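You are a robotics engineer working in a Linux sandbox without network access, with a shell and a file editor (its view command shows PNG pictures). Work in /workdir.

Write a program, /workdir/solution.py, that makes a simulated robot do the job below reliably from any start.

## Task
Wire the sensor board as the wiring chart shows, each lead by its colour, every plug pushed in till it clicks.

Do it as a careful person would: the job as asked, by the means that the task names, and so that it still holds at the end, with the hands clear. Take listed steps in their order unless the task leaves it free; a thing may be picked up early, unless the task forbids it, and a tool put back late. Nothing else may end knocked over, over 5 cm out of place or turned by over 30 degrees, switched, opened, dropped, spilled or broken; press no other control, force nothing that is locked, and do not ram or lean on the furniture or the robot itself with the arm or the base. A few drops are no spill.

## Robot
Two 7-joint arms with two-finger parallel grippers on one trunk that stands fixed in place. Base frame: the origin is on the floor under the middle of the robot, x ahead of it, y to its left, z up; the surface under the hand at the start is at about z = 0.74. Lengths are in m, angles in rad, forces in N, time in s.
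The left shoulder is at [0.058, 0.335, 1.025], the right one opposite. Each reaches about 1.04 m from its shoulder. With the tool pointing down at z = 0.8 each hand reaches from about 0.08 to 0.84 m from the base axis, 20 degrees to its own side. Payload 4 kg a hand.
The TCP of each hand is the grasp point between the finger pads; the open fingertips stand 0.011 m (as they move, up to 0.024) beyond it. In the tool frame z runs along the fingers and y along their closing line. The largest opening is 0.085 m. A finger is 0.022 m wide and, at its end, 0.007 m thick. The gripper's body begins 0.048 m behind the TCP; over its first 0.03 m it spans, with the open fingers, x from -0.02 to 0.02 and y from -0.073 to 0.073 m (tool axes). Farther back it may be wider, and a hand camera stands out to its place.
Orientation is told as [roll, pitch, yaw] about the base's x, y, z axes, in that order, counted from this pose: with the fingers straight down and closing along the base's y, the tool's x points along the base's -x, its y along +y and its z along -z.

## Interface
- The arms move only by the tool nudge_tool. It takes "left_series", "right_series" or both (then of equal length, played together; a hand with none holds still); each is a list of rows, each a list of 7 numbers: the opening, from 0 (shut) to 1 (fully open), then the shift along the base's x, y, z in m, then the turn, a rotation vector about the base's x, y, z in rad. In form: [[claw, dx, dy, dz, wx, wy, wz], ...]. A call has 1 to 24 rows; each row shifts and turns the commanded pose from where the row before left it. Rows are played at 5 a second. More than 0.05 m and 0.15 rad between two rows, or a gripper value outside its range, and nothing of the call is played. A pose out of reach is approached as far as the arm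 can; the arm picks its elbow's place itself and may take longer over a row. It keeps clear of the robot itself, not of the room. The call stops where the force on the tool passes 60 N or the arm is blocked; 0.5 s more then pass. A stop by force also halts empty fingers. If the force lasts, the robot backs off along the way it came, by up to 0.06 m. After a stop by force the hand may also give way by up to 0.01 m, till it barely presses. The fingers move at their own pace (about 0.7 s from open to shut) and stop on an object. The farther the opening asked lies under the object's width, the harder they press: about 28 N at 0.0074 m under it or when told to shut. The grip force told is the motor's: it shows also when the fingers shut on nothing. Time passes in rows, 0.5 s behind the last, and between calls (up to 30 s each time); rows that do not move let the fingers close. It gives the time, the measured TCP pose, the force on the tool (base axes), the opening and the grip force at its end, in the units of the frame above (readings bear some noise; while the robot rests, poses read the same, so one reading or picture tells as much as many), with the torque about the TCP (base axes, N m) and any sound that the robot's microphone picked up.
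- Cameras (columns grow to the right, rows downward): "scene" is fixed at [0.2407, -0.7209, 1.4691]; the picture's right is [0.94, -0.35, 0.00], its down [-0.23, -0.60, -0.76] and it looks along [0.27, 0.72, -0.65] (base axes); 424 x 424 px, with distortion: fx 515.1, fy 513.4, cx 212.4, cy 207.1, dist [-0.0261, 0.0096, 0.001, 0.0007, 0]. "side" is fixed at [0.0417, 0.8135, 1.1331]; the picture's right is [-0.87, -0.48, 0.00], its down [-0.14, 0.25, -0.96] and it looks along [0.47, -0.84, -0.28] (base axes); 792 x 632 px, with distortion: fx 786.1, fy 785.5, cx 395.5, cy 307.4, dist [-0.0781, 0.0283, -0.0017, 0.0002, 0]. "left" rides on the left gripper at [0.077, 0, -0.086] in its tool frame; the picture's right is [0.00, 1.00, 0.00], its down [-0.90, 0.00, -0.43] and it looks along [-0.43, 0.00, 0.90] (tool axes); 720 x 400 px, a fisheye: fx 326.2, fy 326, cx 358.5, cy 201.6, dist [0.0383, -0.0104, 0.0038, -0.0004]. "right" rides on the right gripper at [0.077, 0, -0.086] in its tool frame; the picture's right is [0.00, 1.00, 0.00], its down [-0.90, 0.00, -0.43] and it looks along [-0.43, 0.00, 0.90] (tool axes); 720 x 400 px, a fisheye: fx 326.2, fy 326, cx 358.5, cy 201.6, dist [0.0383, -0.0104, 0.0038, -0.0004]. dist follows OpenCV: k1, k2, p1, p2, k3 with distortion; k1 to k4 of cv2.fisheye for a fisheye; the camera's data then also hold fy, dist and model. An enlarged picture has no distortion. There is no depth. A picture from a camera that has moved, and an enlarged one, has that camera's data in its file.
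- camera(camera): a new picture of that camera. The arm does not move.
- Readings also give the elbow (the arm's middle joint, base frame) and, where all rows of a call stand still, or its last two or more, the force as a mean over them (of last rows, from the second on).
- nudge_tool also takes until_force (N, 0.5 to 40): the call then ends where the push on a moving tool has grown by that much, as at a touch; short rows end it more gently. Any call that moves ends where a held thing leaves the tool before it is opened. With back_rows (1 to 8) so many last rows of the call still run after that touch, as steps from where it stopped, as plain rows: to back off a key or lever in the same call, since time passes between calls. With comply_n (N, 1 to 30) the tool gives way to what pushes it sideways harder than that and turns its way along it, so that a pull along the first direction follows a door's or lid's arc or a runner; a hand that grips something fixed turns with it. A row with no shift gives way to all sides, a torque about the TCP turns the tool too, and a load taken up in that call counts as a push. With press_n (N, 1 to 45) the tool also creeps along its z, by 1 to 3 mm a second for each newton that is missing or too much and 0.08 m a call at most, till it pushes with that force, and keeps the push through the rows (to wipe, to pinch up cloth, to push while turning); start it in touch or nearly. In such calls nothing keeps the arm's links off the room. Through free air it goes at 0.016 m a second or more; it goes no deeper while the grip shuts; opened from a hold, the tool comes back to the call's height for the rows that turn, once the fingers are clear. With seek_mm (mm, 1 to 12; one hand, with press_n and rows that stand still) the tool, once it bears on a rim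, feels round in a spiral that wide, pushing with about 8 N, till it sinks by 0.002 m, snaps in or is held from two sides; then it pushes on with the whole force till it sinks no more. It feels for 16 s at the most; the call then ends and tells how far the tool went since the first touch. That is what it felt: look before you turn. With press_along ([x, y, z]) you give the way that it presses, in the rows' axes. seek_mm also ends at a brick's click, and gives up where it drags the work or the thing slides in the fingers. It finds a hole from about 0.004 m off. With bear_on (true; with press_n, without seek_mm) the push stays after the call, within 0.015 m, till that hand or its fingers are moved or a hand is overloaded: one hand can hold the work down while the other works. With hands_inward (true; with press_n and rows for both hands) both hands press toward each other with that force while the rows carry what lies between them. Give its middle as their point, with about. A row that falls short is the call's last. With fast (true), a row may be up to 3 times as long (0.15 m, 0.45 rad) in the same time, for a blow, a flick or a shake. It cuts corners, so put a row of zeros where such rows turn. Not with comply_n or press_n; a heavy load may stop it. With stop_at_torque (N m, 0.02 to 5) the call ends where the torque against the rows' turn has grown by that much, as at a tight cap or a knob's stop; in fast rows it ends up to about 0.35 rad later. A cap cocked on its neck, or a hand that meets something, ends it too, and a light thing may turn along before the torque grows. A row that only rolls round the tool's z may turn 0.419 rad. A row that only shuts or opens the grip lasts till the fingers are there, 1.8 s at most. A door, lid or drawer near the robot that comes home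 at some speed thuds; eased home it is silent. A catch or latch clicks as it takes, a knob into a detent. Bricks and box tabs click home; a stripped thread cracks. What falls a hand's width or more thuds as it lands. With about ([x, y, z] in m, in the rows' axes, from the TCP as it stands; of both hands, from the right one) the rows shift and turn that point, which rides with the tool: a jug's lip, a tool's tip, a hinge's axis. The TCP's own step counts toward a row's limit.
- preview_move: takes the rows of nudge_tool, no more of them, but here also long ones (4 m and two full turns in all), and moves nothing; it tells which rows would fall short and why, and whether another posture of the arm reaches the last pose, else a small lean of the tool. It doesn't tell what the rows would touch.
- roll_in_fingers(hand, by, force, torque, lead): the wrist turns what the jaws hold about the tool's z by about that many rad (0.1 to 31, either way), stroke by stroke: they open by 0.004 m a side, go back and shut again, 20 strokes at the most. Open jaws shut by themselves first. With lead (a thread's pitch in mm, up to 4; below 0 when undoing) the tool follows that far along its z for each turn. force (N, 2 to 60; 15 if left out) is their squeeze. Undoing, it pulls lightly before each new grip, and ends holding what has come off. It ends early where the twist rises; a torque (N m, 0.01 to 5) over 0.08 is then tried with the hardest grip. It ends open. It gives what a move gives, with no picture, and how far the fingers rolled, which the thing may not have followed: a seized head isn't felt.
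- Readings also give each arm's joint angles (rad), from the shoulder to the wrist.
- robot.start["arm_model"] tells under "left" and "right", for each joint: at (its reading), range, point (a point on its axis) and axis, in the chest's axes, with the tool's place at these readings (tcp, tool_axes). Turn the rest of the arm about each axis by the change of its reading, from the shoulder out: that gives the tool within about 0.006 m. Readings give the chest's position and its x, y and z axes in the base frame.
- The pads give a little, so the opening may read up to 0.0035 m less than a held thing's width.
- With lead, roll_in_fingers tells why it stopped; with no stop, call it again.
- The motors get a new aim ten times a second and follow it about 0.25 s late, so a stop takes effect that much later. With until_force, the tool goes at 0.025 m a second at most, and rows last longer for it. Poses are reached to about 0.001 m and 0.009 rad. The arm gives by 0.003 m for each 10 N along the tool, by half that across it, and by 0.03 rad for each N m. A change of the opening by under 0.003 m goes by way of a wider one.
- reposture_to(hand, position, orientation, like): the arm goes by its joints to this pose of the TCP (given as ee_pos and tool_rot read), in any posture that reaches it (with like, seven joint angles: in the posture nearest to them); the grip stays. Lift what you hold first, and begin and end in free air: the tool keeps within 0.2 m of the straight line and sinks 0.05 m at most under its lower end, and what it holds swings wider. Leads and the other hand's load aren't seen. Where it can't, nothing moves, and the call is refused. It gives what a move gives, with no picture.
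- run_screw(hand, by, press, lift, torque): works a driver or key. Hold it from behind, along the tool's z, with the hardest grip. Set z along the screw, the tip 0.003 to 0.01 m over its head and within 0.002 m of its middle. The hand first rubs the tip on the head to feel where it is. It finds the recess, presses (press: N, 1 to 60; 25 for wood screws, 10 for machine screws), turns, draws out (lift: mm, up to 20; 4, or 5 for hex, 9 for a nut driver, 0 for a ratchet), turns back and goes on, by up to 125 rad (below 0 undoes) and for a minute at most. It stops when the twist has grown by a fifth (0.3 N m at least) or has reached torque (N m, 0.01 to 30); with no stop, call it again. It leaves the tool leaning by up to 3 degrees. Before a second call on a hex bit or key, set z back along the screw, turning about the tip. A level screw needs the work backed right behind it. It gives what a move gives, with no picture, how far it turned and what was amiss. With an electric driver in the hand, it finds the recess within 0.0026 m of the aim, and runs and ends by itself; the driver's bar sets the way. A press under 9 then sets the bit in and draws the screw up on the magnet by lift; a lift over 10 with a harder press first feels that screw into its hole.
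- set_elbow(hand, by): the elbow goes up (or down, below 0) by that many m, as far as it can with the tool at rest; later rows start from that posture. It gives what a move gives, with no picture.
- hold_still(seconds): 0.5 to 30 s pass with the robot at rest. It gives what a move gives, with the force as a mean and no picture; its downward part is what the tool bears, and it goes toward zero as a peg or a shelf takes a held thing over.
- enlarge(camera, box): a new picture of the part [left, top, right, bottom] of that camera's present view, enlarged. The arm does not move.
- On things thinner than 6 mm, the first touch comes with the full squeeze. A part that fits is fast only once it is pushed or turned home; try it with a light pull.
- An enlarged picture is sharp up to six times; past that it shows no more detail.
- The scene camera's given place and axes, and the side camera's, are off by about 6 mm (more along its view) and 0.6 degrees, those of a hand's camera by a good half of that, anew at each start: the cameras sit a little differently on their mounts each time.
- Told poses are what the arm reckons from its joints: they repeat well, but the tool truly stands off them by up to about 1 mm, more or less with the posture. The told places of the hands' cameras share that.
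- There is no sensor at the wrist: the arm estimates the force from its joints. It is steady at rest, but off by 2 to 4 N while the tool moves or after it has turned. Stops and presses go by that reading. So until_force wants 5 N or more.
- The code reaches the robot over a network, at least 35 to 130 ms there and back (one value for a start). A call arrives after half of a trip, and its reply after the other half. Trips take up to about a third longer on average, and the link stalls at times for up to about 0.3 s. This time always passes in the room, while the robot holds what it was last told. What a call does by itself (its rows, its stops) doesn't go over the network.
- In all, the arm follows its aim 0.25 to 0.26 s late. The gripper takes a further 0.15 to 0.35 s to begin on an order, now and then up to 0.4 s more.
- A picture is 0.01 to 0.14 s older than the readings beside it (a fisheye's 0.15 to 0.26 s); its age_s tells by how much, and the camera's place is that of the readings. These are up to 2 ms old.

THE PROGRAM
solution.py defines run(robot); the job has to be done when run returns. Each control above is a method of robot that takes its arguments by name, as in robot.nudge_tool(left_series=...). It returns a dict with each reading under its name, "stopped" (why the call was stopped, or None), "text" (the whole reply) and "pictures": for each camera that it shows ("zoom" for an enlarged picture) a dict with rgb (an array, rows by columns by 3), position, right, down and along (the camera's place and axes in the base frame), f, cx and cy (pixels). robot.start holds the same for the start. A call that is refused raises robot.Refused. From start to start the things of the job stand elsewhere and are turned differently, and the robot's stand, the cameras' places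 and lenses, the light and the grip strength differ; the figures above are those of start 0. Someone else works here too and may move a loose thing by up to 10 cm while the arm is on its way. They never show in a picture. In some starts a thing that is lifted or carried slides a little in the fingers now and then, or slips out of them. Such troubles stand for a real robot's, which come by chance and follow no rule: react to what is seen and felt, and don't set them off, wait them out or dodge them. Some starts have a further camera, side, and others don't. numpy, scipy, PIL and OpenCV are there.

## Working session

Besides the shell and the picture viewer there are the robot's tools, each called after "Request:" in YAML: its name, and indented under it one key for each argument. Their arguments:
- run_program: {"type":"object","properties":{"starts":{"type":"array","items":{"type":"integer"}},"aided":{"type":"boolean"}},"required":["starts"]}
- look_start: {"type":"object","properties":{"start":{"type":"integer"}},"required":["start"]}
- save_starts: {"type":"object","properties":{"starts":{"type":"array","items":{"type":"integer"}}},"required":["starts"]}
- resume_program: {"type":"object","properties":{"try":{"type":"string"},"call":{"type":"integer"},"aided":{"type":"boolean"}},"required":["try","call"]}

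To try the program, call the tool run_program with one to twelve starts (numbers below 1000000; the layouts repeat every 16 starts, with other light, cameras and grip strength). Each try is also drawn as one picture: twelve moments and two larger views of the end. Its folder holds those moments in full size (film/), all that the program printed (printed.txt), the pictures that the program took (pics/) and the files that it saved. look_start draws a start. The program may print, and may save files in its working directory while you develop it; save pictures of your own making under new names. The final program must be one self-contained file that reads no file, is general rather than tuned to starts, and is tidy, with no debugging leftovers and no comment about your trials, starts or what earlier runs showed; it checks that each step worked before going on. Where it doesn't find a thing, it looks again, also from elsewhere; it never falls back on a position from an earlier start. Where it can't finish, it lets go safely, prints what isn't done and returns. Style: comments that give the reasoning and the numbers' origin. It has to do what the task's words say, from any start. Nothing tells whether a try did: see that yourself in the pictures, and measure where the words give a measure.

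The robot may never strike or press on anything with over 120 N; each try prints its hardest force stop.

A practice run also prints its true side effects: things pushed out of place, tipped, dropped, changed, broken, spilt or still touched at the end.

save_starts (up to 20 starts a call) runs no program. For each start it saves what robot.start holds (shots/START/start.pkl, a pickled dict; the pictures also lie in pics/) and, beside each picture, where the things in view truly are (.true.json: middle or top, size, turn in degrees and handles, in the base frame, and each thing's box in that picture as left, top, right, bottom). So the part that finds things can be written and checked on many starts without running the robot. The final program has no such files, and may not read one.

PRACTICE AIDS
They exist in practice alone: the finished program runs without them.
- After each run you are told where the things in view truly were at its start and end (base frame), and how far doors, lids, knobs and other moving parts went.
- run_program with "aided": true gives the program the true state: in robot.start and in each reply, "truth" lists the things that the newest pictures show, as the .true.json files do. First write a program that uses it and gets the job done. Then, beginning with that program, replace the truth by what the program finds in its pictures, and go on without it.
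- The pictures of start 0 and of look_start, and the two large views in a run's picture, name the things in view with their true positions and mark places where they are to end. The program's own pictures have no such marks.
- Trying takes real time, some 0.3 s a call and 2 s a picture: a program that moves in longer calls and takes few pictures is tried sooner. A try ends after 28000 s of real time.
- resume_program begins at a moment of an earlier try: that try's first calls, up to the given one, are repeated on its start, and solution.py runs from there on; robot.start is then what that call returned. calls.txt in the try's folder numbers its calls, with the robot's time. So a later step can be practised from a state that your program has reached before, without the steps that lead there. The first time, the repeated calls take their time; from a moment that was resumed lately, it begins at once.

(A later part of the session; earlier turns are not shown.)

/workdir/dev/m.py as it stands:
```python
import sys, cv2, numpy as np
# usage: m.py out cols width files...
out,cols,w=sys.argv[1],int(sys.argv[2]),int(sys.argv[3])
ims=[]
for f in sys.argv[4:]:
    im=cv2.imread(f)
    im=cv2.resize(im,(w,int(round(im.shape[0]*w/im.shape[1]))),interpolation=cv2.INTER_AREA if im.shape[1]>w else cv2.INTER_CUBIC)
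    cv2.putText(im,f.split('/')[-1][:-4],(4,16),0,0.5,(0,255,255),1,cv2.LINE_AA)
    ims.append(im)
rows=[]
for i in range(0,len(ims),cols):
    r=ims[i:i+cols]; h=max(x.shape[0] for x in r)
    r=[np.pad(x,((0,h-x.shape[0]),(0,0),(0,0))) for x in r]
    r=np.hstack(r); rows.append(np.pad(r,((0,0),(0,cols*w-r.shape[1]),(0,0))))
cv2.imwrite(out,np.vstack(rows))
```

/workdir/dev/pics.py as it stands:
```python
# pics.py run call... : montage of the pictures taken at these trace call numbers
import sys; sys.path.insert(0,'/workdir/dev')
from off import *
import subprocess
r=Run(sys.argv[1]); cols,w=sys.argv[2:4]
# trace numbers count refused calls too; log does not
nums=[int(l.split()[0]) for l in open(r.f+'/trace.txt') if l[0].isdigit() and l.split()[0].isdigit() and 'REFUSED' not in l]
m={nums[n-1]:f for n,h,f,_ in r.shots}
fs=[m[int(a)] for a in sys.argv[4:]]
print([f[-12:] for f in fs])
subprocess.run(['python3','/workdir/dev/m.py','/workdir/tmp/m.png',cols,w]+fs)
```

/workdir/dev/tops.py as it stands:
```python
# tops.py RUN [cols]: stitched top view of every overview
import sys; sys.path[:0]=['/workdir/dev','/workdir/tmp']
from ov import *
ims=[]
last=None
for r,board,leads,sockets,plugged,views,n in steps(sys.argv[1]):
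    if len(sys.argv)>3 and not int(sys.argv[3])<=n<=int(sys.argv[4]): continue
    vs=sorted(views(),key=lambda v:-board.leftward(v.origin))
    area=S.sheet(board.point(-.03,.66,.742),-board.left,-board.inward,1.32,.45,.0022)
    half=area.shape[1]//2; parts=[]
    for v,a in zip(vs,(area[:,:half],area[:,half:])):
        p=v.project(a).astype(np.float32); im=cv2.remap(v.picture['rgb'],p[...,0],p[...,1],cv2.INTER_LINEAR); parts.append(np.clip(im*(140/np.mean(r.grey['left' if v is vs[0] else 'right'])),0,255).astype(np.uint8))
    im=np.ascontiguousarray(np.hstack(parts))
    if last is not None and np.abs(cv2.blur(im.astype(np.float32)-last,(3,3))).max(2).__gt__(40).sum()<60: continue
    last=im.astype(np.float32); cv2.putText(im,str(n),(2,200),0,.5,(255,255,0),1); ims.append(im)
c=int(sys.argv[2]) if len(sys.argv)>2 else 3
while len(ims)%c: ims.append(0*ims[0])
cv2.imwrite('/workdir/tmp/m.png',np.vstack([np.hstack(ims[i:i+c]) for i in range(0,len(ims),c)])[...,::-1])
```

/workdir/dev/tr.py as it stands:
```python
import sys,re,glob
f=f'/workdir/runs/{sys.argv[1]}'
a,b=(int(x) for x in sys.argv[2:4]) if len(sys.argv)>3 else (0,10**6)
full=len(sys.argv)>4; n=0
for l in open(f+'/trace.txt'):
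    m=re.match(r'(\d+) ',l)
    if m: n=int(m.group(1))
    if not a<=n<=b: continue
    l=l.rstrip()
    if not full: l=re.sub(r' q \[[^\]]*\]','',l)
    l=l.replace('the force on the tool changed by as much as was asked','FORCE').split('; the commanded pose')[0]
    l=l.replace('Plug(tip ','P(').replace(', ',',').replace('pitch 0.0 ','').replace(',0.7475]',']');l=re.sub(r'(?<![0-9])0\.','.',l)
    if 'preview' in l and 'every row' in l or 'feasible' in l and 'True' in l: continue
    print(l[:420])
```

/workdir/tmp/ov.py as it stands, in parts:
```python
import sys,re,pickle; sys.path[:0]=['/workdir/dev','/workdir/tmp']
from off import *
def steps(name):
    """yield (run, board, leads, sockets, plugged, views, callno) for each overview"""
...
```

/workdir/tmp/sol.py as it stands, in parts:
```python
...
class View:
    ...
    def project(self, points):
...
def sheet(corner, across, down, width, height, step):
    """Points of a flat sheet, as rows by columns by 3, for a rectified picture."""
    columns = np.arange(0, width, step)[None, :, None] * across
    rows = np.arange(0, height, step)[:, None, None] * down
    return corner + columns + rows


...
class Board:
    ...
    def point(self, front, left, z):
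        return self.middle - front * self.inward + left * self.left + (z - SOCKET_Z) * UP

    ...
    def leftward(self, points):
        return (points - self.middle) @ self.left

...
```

View /workdir/tmp/m1.png

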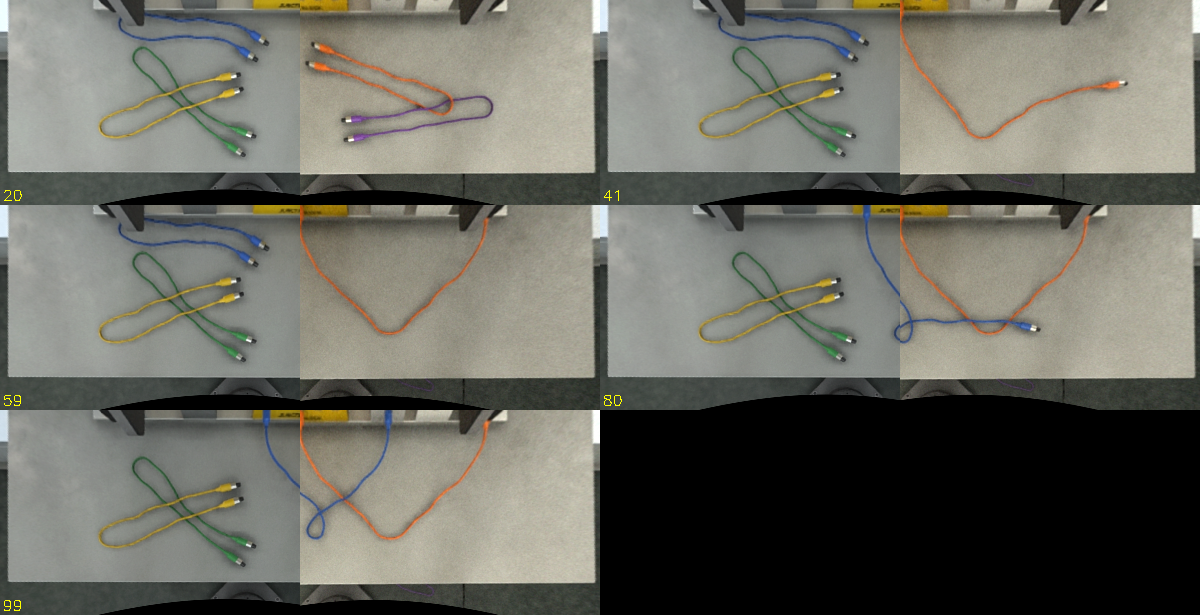

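View /workdir/tmp/m.png

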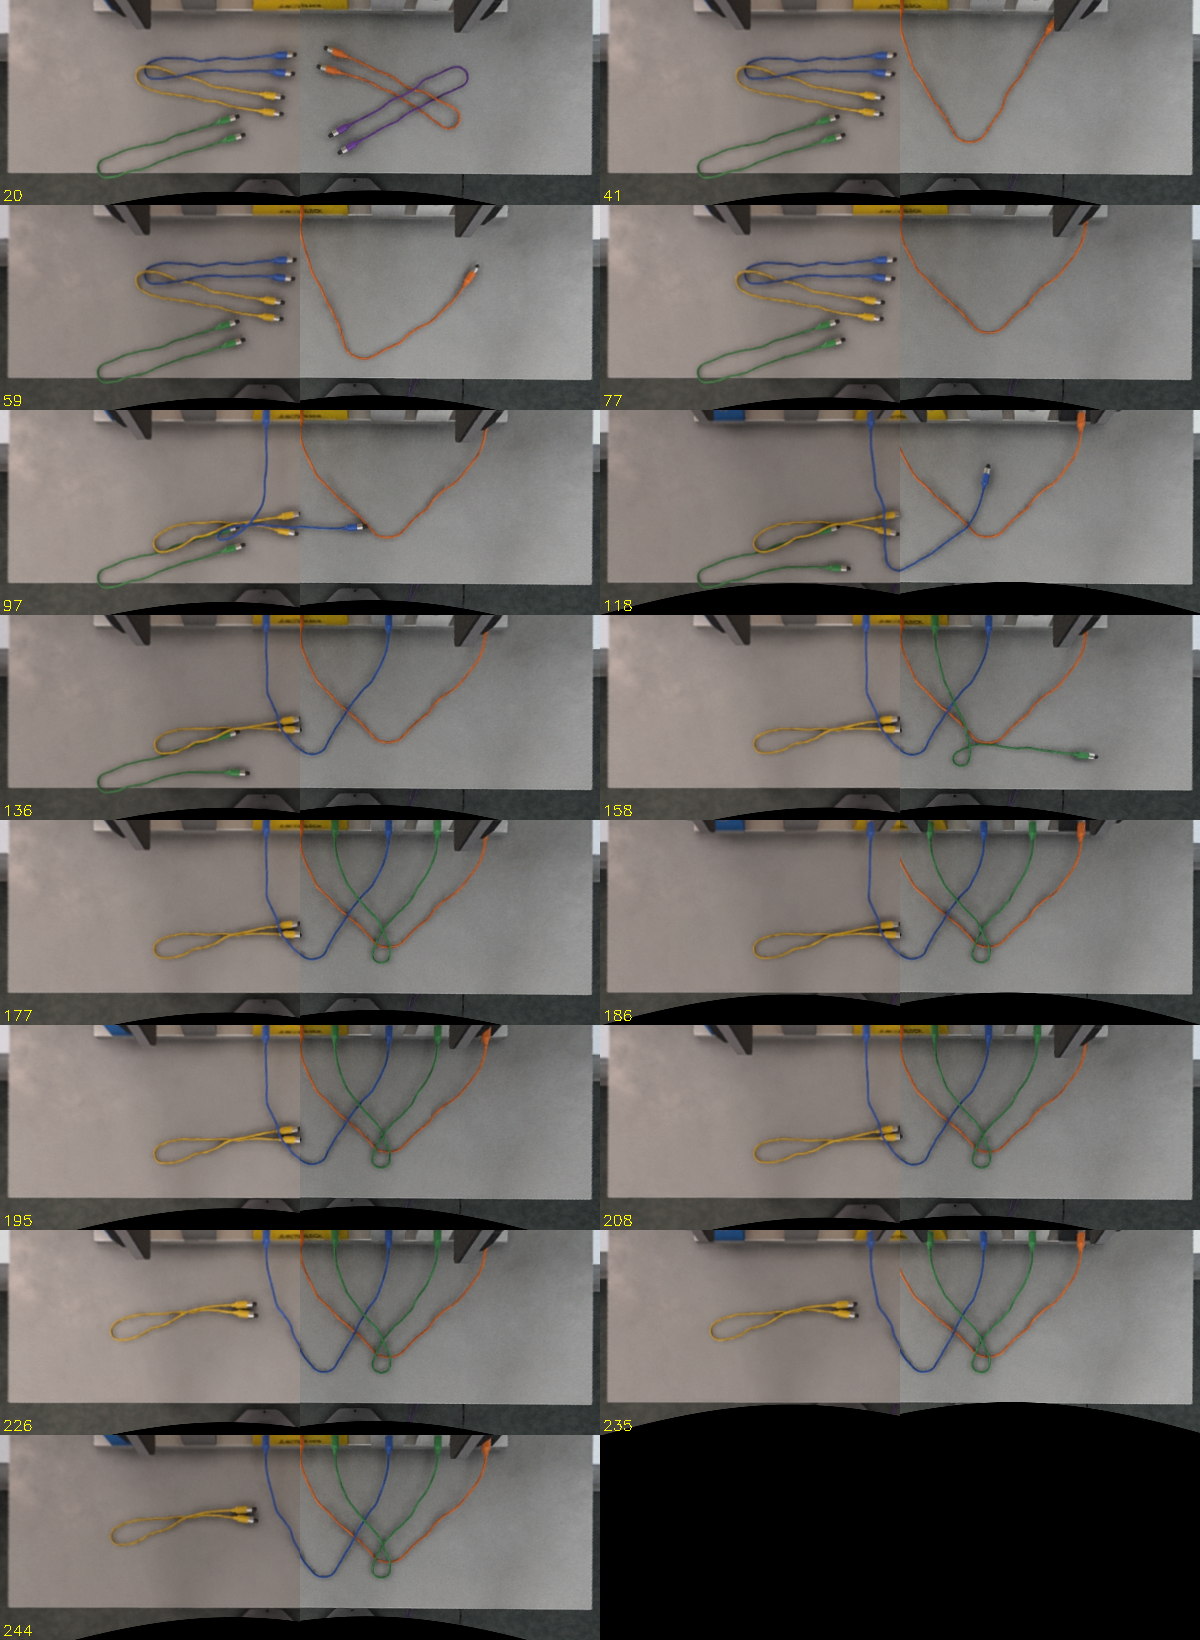

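```bash
cd /workdir && cat tmp/ov.py; cat > tmp/x1.py <<'E'
import sys; sys.path[:0]=['/workdir/dev','/workdir/tmp']
from ov import *
ims=[]
for run in sys.argv[1:]:
    r,board,leads,sockets,plugged,views,n=next(iter(steps(run)))
    vs=sorted(views(),key=lambda v:-board.leftward(v.origin))
    area=S.sheet(board.point(-.0,.5,.742),-board.left,-board.inward,1.0,.37,.001)
    half=area.shape[1]//2; parts=[]
    for v,a in zip(vs,(area[:,:half],area[:,half:])):
        p=v.project(a).astype(np.float32); im=cv2.remap(v.picture['rgb'],p[...,0],p[...,1],cv2.INTER_CUBIC); parts.append(np.clip(im*(150/np.mean(r.grey['left' if v is vs[0] else 'right'])),0,255).astype(np.uint8))
    im=np.ascontiguousarray(np.hstack(parts)); cv2.putText(im,run,(2,360),0,.5,(255,255,0),1); ims.append(im)
c=2
while len(ims)%c: ims.append(0*ims[0])
cv2.imwrite('/workdir/tmp/m.png',np.vstack([np.hstack(ims[i:i+c]) for i in range(0,len(ims),c)])[...,::-1])
E
python3 tmp/x1.py 020_start10{0,1,2,3,4,5,6,7,8,9}
```

```text
import sys,re,pickle; sys.path[:0]=['/workdir/dev','/workdir/tmp']
from off import *
def steps(name):
    """yield (run, board, leads, sockets, plugged, views, callno) for each overview"""
    r=Run(name); j=pickle.load(open(r.f+'/job.pkl','rb'))
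    board=S.Board(j['middle'],j['yaw']); H=[l[1] for l in j['leads']]
    leads=[S.Lead(l[0],S.Colour(*l[1]) if isinstance(l[1],tuple) else S.Colour(float(l[1]),min([30.]+[S.hues_apart(l[1],h)/2 for h in H if h!=l[1]])),l[2]) for l in j['leads']]
    lines=open(r.f+'/trace.txt').read().split('\n')
    nums=[int(l.split()[0]) for l in lines if l[:1].isdigit() and l.split()[0].isdigit() and 'REFUSED' not in l]
    idx={nums[n-1]:i for i,(n,h,f,_) in enumerate(r.shots)}
    plugged=set(); cams=[]
    r.idx=idx
    for l in lines:
        m=re.match(r'(\d+) camera',l)
        if m: cams.append(int(m.group(1)))
        m=re.match(r'PRINT .*clicked into (.*)\.',l)
        if m: plugged.add(m.group(1))
        m=re.match(r'PRINT .*come out of (.*)\.',l)
        if m: plugged.discard(m.group(1))
        if l.startswith('   > table'):
            yield r,board,leads,j['sockets'],set(plugged),(lambda c=cams[-2:]:[r.view(idx[x]) for x in c]),cams[-1]
```

View /workdir/tmp/m.png

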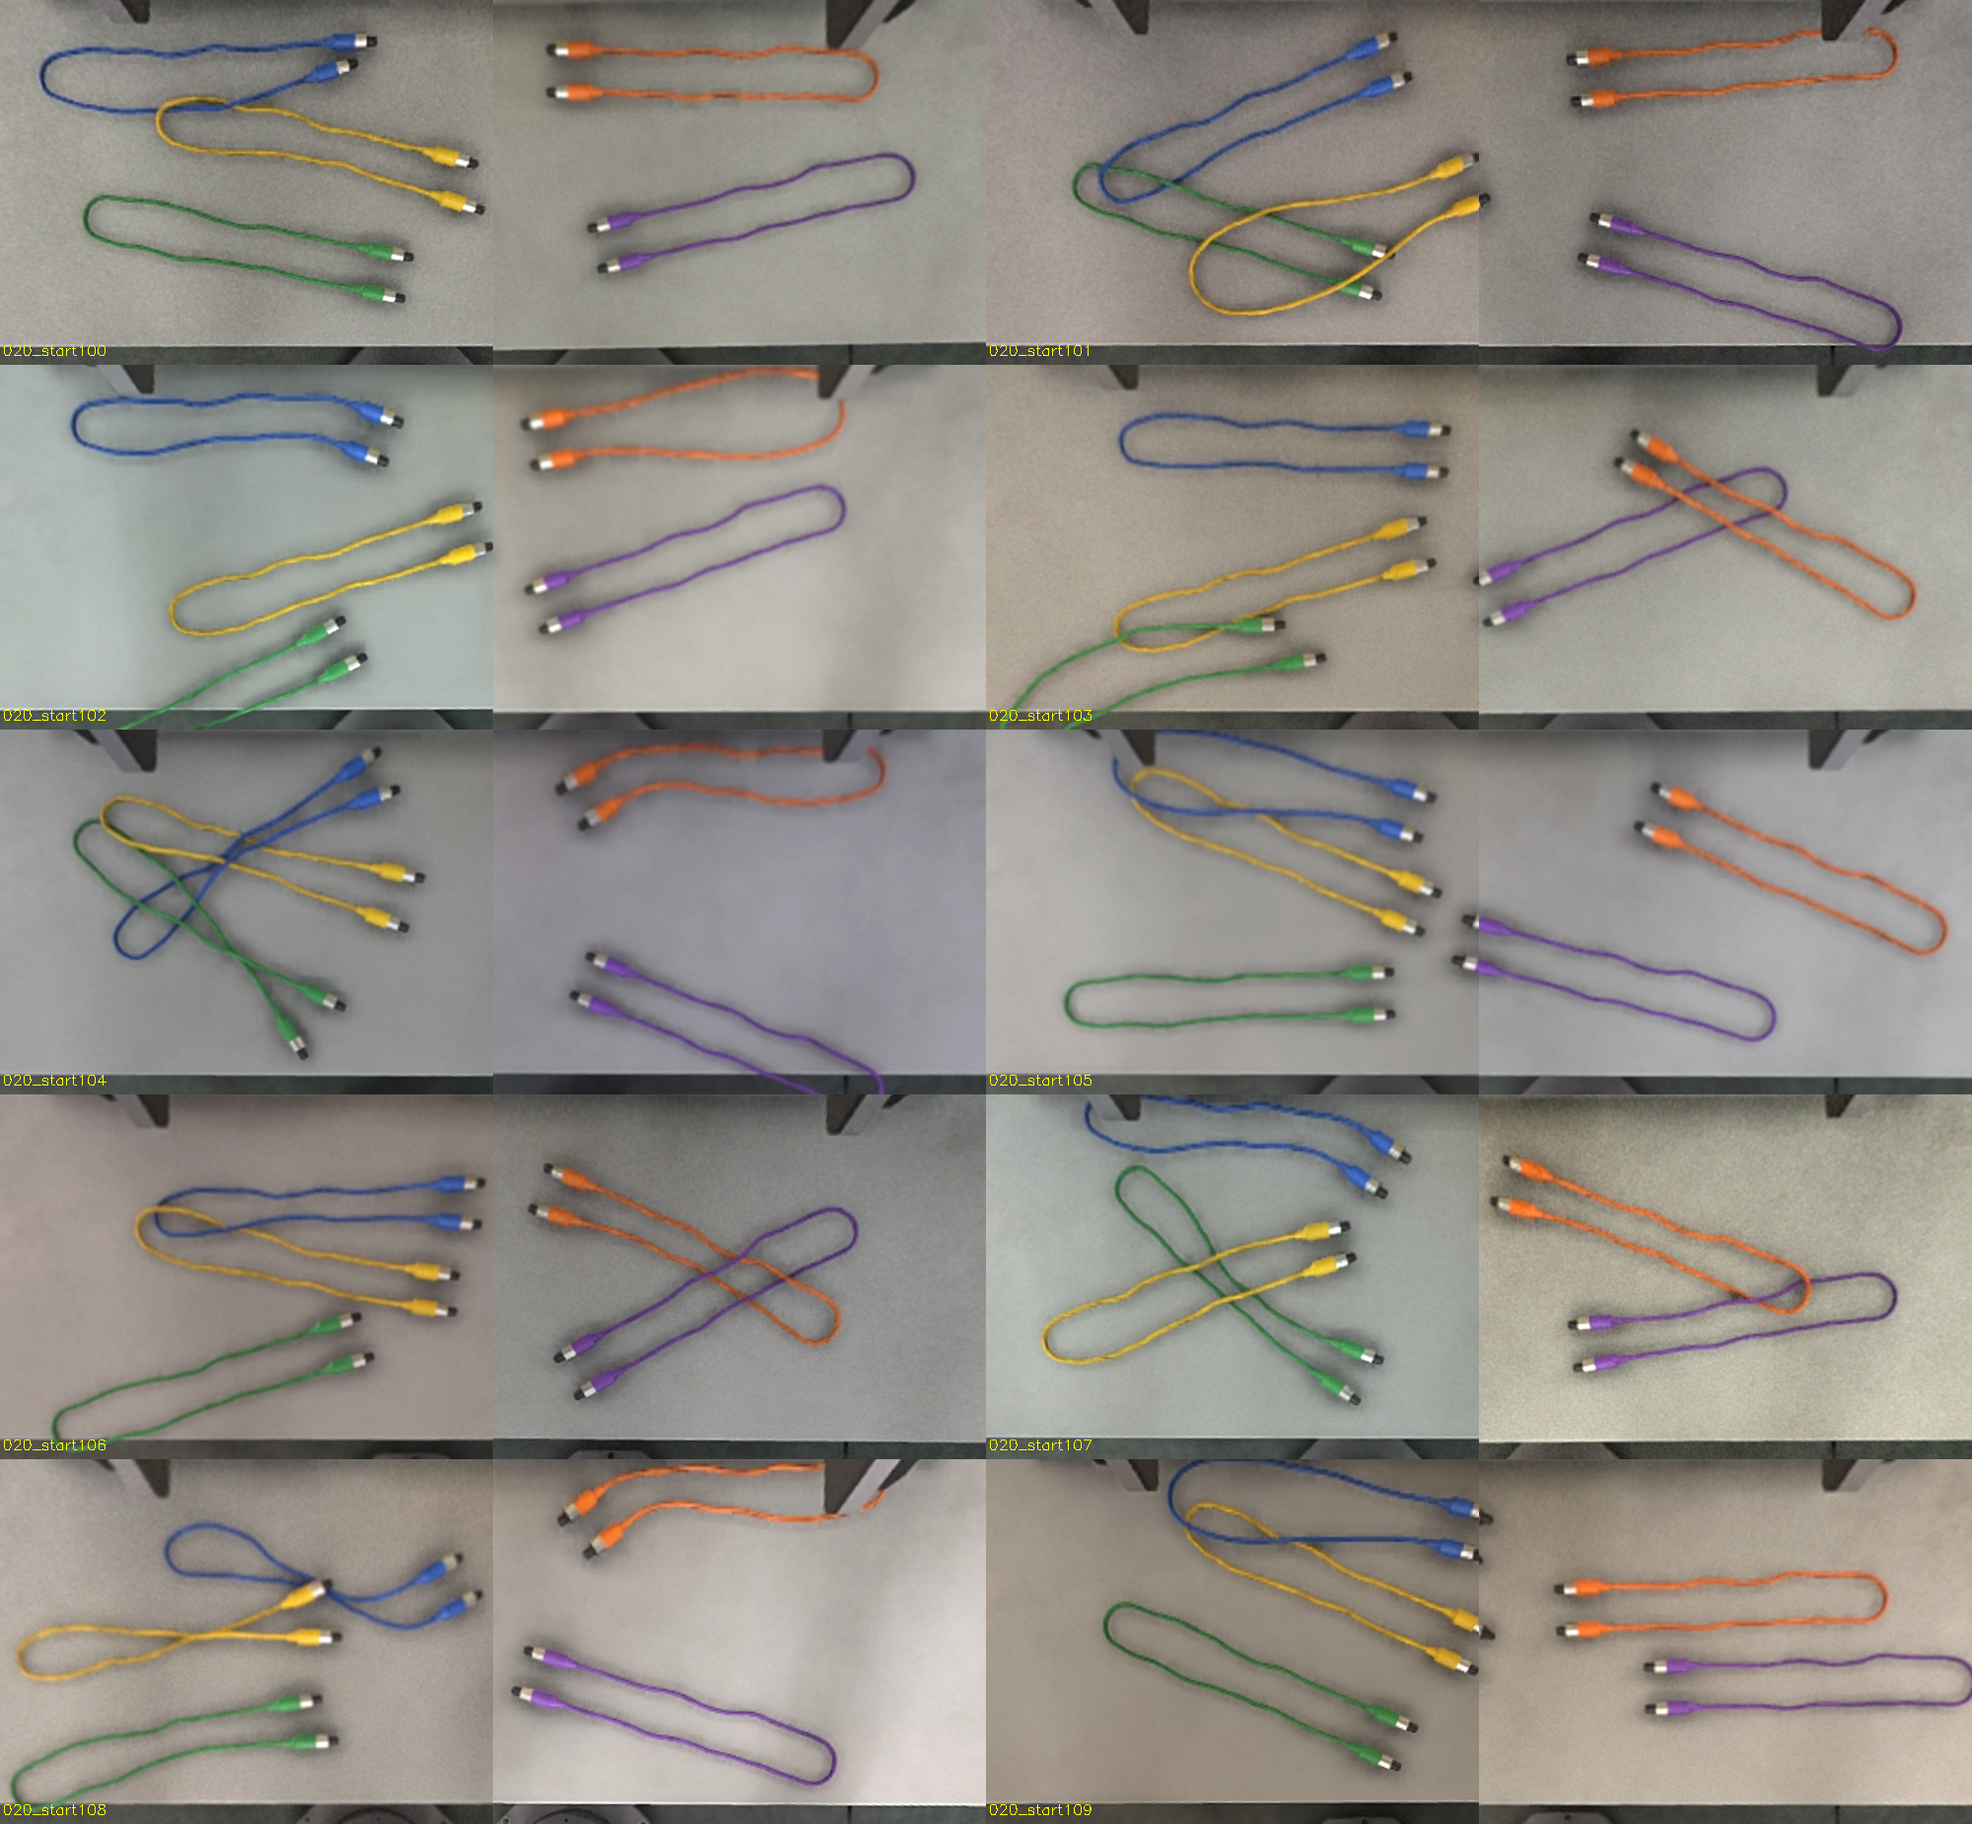

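```bash
cd /workdir && python3 dev/tops.py 020_start106 3 200 960; python3 dev/tr.py 020_start106 195 330 | cut -c1-170 | head -70
```

```text
195 camera r
   > table 3: 200/36/-84 222/31/-96
## shift [lead 5,None]
## shift [lead 3,P([.4623,.0517] yaw -84 sc .84)]
196 nudge r t424 [.321,-.5592,1.1014] [.0,-.0,.0] F [1.0,1.8,-.5] op .0848
198 nudge l t427 [.4453,.158,.8188] [-.0,.01,-1.36] F [1.7,.1,-1.1] op .0364
199 enlarge l
   > clutter 3 o(1.1)(1.3)o(1.3)o(1.4)(1.4)(1.4)(1.5)o(1.5)o(1.6)
200 nudge l t429 [.4454,.1579,.8189] [-.0,.01,-1.36] F [1.4,-.1,-1.2] op .0144
201 nudge l t430 [.4456,.1582,.7853] [-.0,.0,-1.39] F [.8,.5,-1.5] op .0144
202 nudge l t432 [.4452,.1574,.7675] [-.0,-.0,-1.39] F [-.5,-1.0,8.0] op .0148
PRINT Setback: the fingers met something on their way down.
## recover []
203 nudge l t434 [.4448,.1575,.768] [-.0,-.0,-1.39] F [1.1,-.7,-.7] op .0216
204 nudge l t436 [.4252,.1588,.8934] [-.0,-.0,-1.39] F [-1.0,.2,-.6] op .0216
205 nudge l t439 [.4149,.2076,1.0645] [-.0,.0,-.0] F [.6,-1.3,1.0] op .0848
206 camera l
207 nudge r t443 [.4149,-.1127,1.0639] [.0,.0,.0] F [.9,.7,-1.4] op .0848
208 camera r
   > table 3: 216/27/-84 202/34/-84
## shift [lead 5,None]
## shift [lead 3,P([.4462,.0427] yaw -84 sc .83)]
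209 nudge r t450 [.3209,-.56,1.1] [-.0,.0,.0] F [1.8,2.0,-1.0] op .0848
211 nudge l t454 [.435,.1781,.8179] [.0,.0,-1.38] F [.7,-.9,.3] op .036
212 enlarge l
   > clutter 4 oooooooooooo(1.0)(1.3)
213 nudge l t456 [.4351,.1781,.8181] [.0,-.0,-1.38] F [.8,-.8,.2] op .014
214 nudge l t457 [.4375,.1778,.7854] [.0,.0,-1.4] F [.4,-1.5,-.5] op .014
215 nudge l t458 [.4368,.1789,.7642] [.0,.0,-1.4] F [-.3,.1,1.8] op .014
## squeeze [left,lead 3,H([.437,.178] yaw -81 s .137),0]
216 nudge l t460 [.4364,.1786,.7641] [.0,.0,-1.4] F [-2.2,.6,3.4] op .0036
## lay_down [left,lead 3,H([.437,.178] yaw -81 s .137),[.4462,.0427]]
218 nudge l t461 [.4363,.1833,.7659] [.0,.0,-1.4] F [-.6,1.3,-.6] op .0036
219 nudge l t473 [.5172,.2783,.7839] [-.0,-.0,-1.41] F [.3,-.3,1.2] op .0036
220 nudge l t474 [.5166,.2782,.7656] [-.0,-.0,-1.41] F [-.5,-.7,-.4] op .0036
221 nudge l t476 [.5166,.2782,.7658] [-.0,-.0,-1.41] F [-.7,-.9,-.6] op .0092
222 nudge l t478 [.4973,.2785,.8958] [-.0,-.0,-1.41] F [-.1,-.9,.3] op .0092
PRINT lead 3: shifted by a hold 137 mm from its tip.
223 nudge l t481 [.4152,.2084,1.0643] [.0,.0,.0] F [1.5,-.6,.0] op .0852
224 camera l
225 nudge r t485 [.4152,-.1124,1.0635] [-.0,.0,.0] F [1.6,2.5,-2.1] op .0848
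226 camera r
   > table 3: 155/126/-96 136/129/-90
## plug_in [left,lead 3,P([.4994,.1414] yaw -96 sc .85),port 3,[.4974,.5284]]
227 nudge r t490 [.3204,-.5598,1.1] [.0,-.0,.0] F [1.3,.3,-.9] op .0848
229 nudge l t494 [.5033,.1778,.8216] [.0,-.19,-1.67] F [-.1,-.4,-1.4] op .036
230 enlarge l
   > fit_lying_plug  = P([.5008,.1427] yaw -98 sc 1.00)
   > clutter 5 (inf)(inf)(inf)
PRINT Setback: lead 3 has no room for the fingers there.
## recover []
231 nudge l t497 [.4848,.1868,.9502] [.0,-.19,-1.67] F [.0,-1.1,-1.8] op .036
232 nudge l t501 [.4549,.2884,1.0651] [.0,.0,.0] F [-.2,-.9,.9] op .0852
233 camera l
234 nudge r t504 [.4551,-.1928,1.0639] [.0,-.0,.0] F [2.2,2.3,-1.3] op .0848
235 camera r
   > table 3: 156/126/-96 135/129/-84
## shift [lead 5,None]
## plug_in [left,lead 3,P([.5265,.1445] yaw -84 sc .85),port 3,[.4974,.5284]]
236 nudge r t509 [.3212,-.5583,1.0997] [.0,.0,-.0] F [1.5,.0,-1.3] op .0848
238 nudge l t513 [.5233,.1814,.8214] [.0,-.19,-1.47] F [.9,-.5,-.8] op .0364
239 enlarge l
   > fit_lying_plug  = P([.5272,.1462] yaw -87 sc 1.00)
   > clutter 6 (inf)(inf)(inf)
PRINT Setback: lead 3 has no room for the fingers there.
## recover []
240 nudge l t515 [.5016,.1913,.9509] [.0,-.19,-1.47] F [.5,-.2,-1.2] op .0364
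241 nudge l t519 [.436,.1979,1.0634] [.0,-.0,.0] F [-.2,-1.2,1.1] op .0852
242 camera l
243 nudge r t523 [.4348,-.1028,1.0635] [.0,-.0,-.0] F [1.2,.0,-.4] op .0848
```

View /workdir/tmp/m.png

```text
read_image /workdir/tmp/m.png failed: ret.returncode=1, ret.stderr=b'convert: the picture is 1800x4715 pixels; each side may be at most 4096\n'
```

```bash
cd /workdir && python3 - <<'E'
import cv2,numpy as np
m=cv2.imread('tmp/m.png'); t=[m[r*205:(r+1)*205,c*600:c*600+330] for r in range(23) for c in range(3)]
k=[t[0]]
for a in t[1:]:
    d=np.abs(cv2.blur(a[25:165].astype(np.float32)-k[-1][25:165],(5,5))).max(2)
    if (d>45).sum()>250: k.append(a)
while len(k)%5: k.append(0*k[0])
cv2.imwrite('tmp/m1.png',np.vstack([np.hstack(k[i:i+5]) for i in range(0,len(k),5)]))
E
python3 dev/pics.py 020_start106 3 500 212 230 239
```

```text
['249_zoom.png', '268_zoom.png', '278_zoom.png']
```

View /workdir/tmp/m1.png

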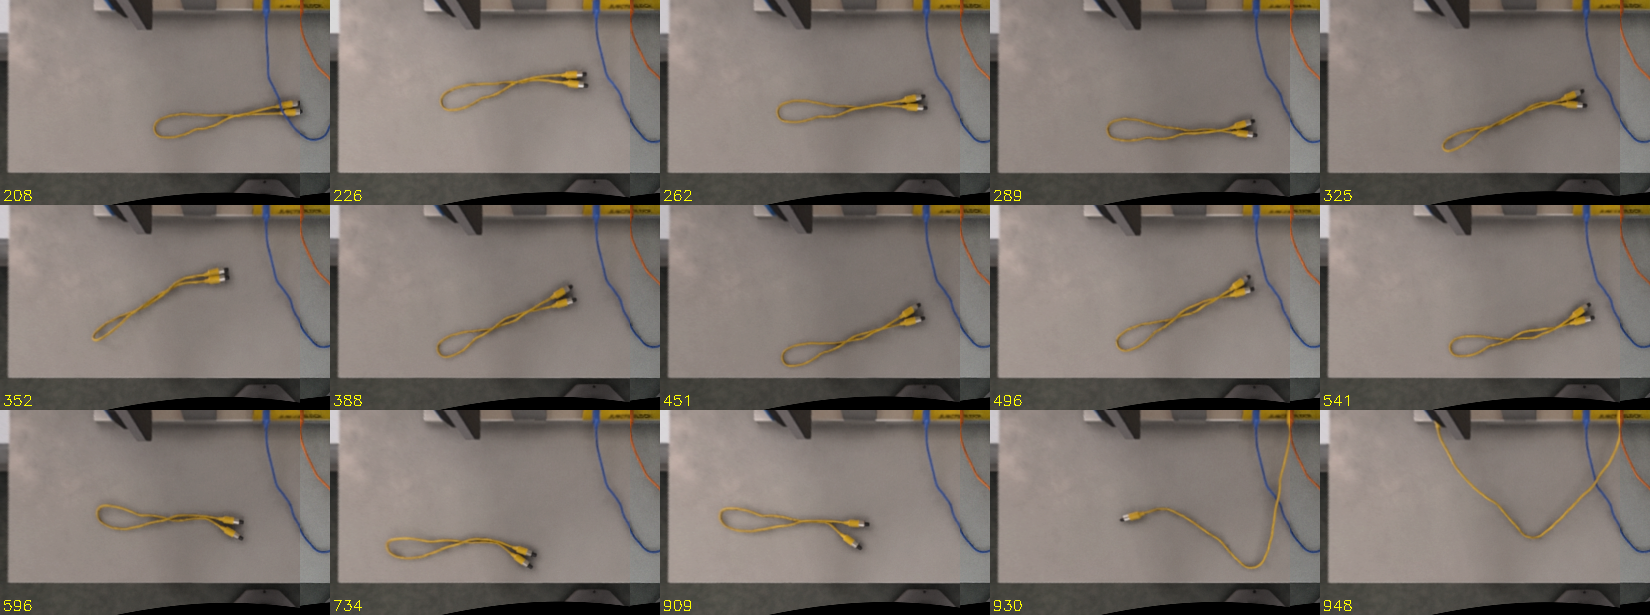

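View /workdir/tmp/m.png

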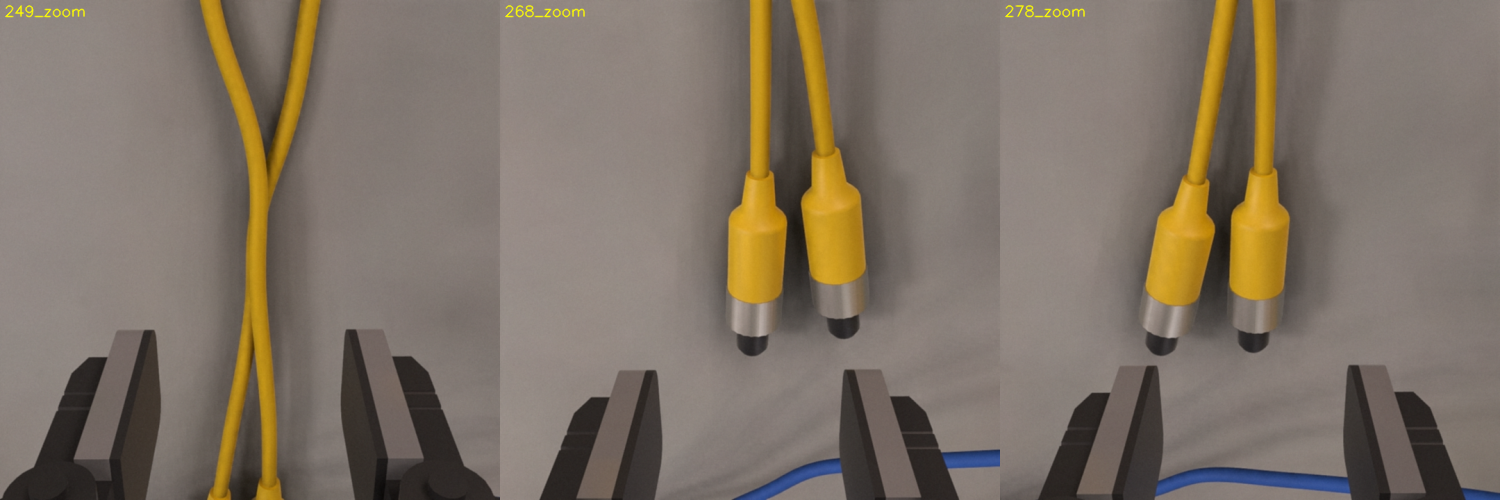

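```bash
cd /workdir && python3 dev/tops.py 020_start104 3 0 440; cp tmp/m.png tmp/m1.png; python3 dev/tops.py 020_start105 3 0 420; grep -n "shows_\|fit_plug\|PRINT\|pop" runs/020_start108/trace.txt | cut -c1-150 | tail -60
```

```text
23:PRINT Setback: the left hand fell short of its goal.
32:PRINT Setback: the left hand fell short of its goal.
48:PRINT Chart: the lead of hue 223 joins port 1 to the device -0.189 m left of the block.
49:PRINT Chart: the lead of hue 47 joins port 3 to the device +0.375 m left of the block.
50:PRINT Chart: the lead of hue 22 joins port 4 to the device -0.379 m left of the block.
51:PRINT Chart: the lead of hue 267 joins port 5 to the device +0.221 m left of the block.
52:PRINT Chart: the lead of hue 134 joins port 6 to the device -0.284 m left of the block.
81:PRINT lead 4: clicked into port 4.
108:PRINT lead 4: clicked into the device for port 4.
137:PRINT lead 1: clicked into port 1.
164:PRINT lead 1: clicked into the device for port 1.
185:130 nudge l t282 [0.3865, 0.0451, 1.3953] [0.0, -0.84, -0.72] F [1.4, -0.5, -4.5] op 0.0147 q [-0.8, 0.4, -2.3, 1.2, -2.4, -1.5, -0.5] heard: pop,
200:PRINT lead 3: clicked into port 3.
208:   > shows_plugged  = False
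209:PRINT lead 1: has come out of port 1.
212:   > shows_plugged  = True
213:   > shows_home  = False
216:   > shows_plugged  = True
217:   > shows_home  = True
221:   > shows_plugged  = True
222:   > shows_home  = True
225:   > shows_plugged  = True
226:   > shows_home  = True
250:PRINT lead 3: clicked into the device for port 3.
267:PRINT Setback: the fingers met something on their way down.
294:PRINT lead 1: shifted by a hold 122 mm from its tip.
318:PRINT lead 1: clicked into port 1.
347:PRINT lead 6: clicked into the device for port 6.
373:PRINT lead 6: clicked into port 6.
422:PRINT Setback: the plug of lead 5 did not click into port 5.
458:PRINT lead 5: clicked into port 5.
485:PRINT lead 5: clicked into the device for port 5.
492:   > shows_plugged  = True
493:   > shows_home  = True
496:   > shows_plugged  = True
497:   > shows_home  = True
502:   > shows_plugged  = True
503:   > shows_home  = True
506:   > shows_plugged  = True
507:   > shows_home  = True
510:   > shows_plugged  = True
511:   > shows_home  = True
514:   > shows_plugged  = True
515:   > shows_home  = True
518:   > shows_plugged  = True
519:   > shows_home  = True
523:   > shows_plugged  = True
524:   > shows_home  = True
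527:   > shows_plugged  = True
528:   > shows_home  = True
531:   > shows_plugged  = True
532:   > shows_home  = True
536:PRINT All leads are plugged in.
```

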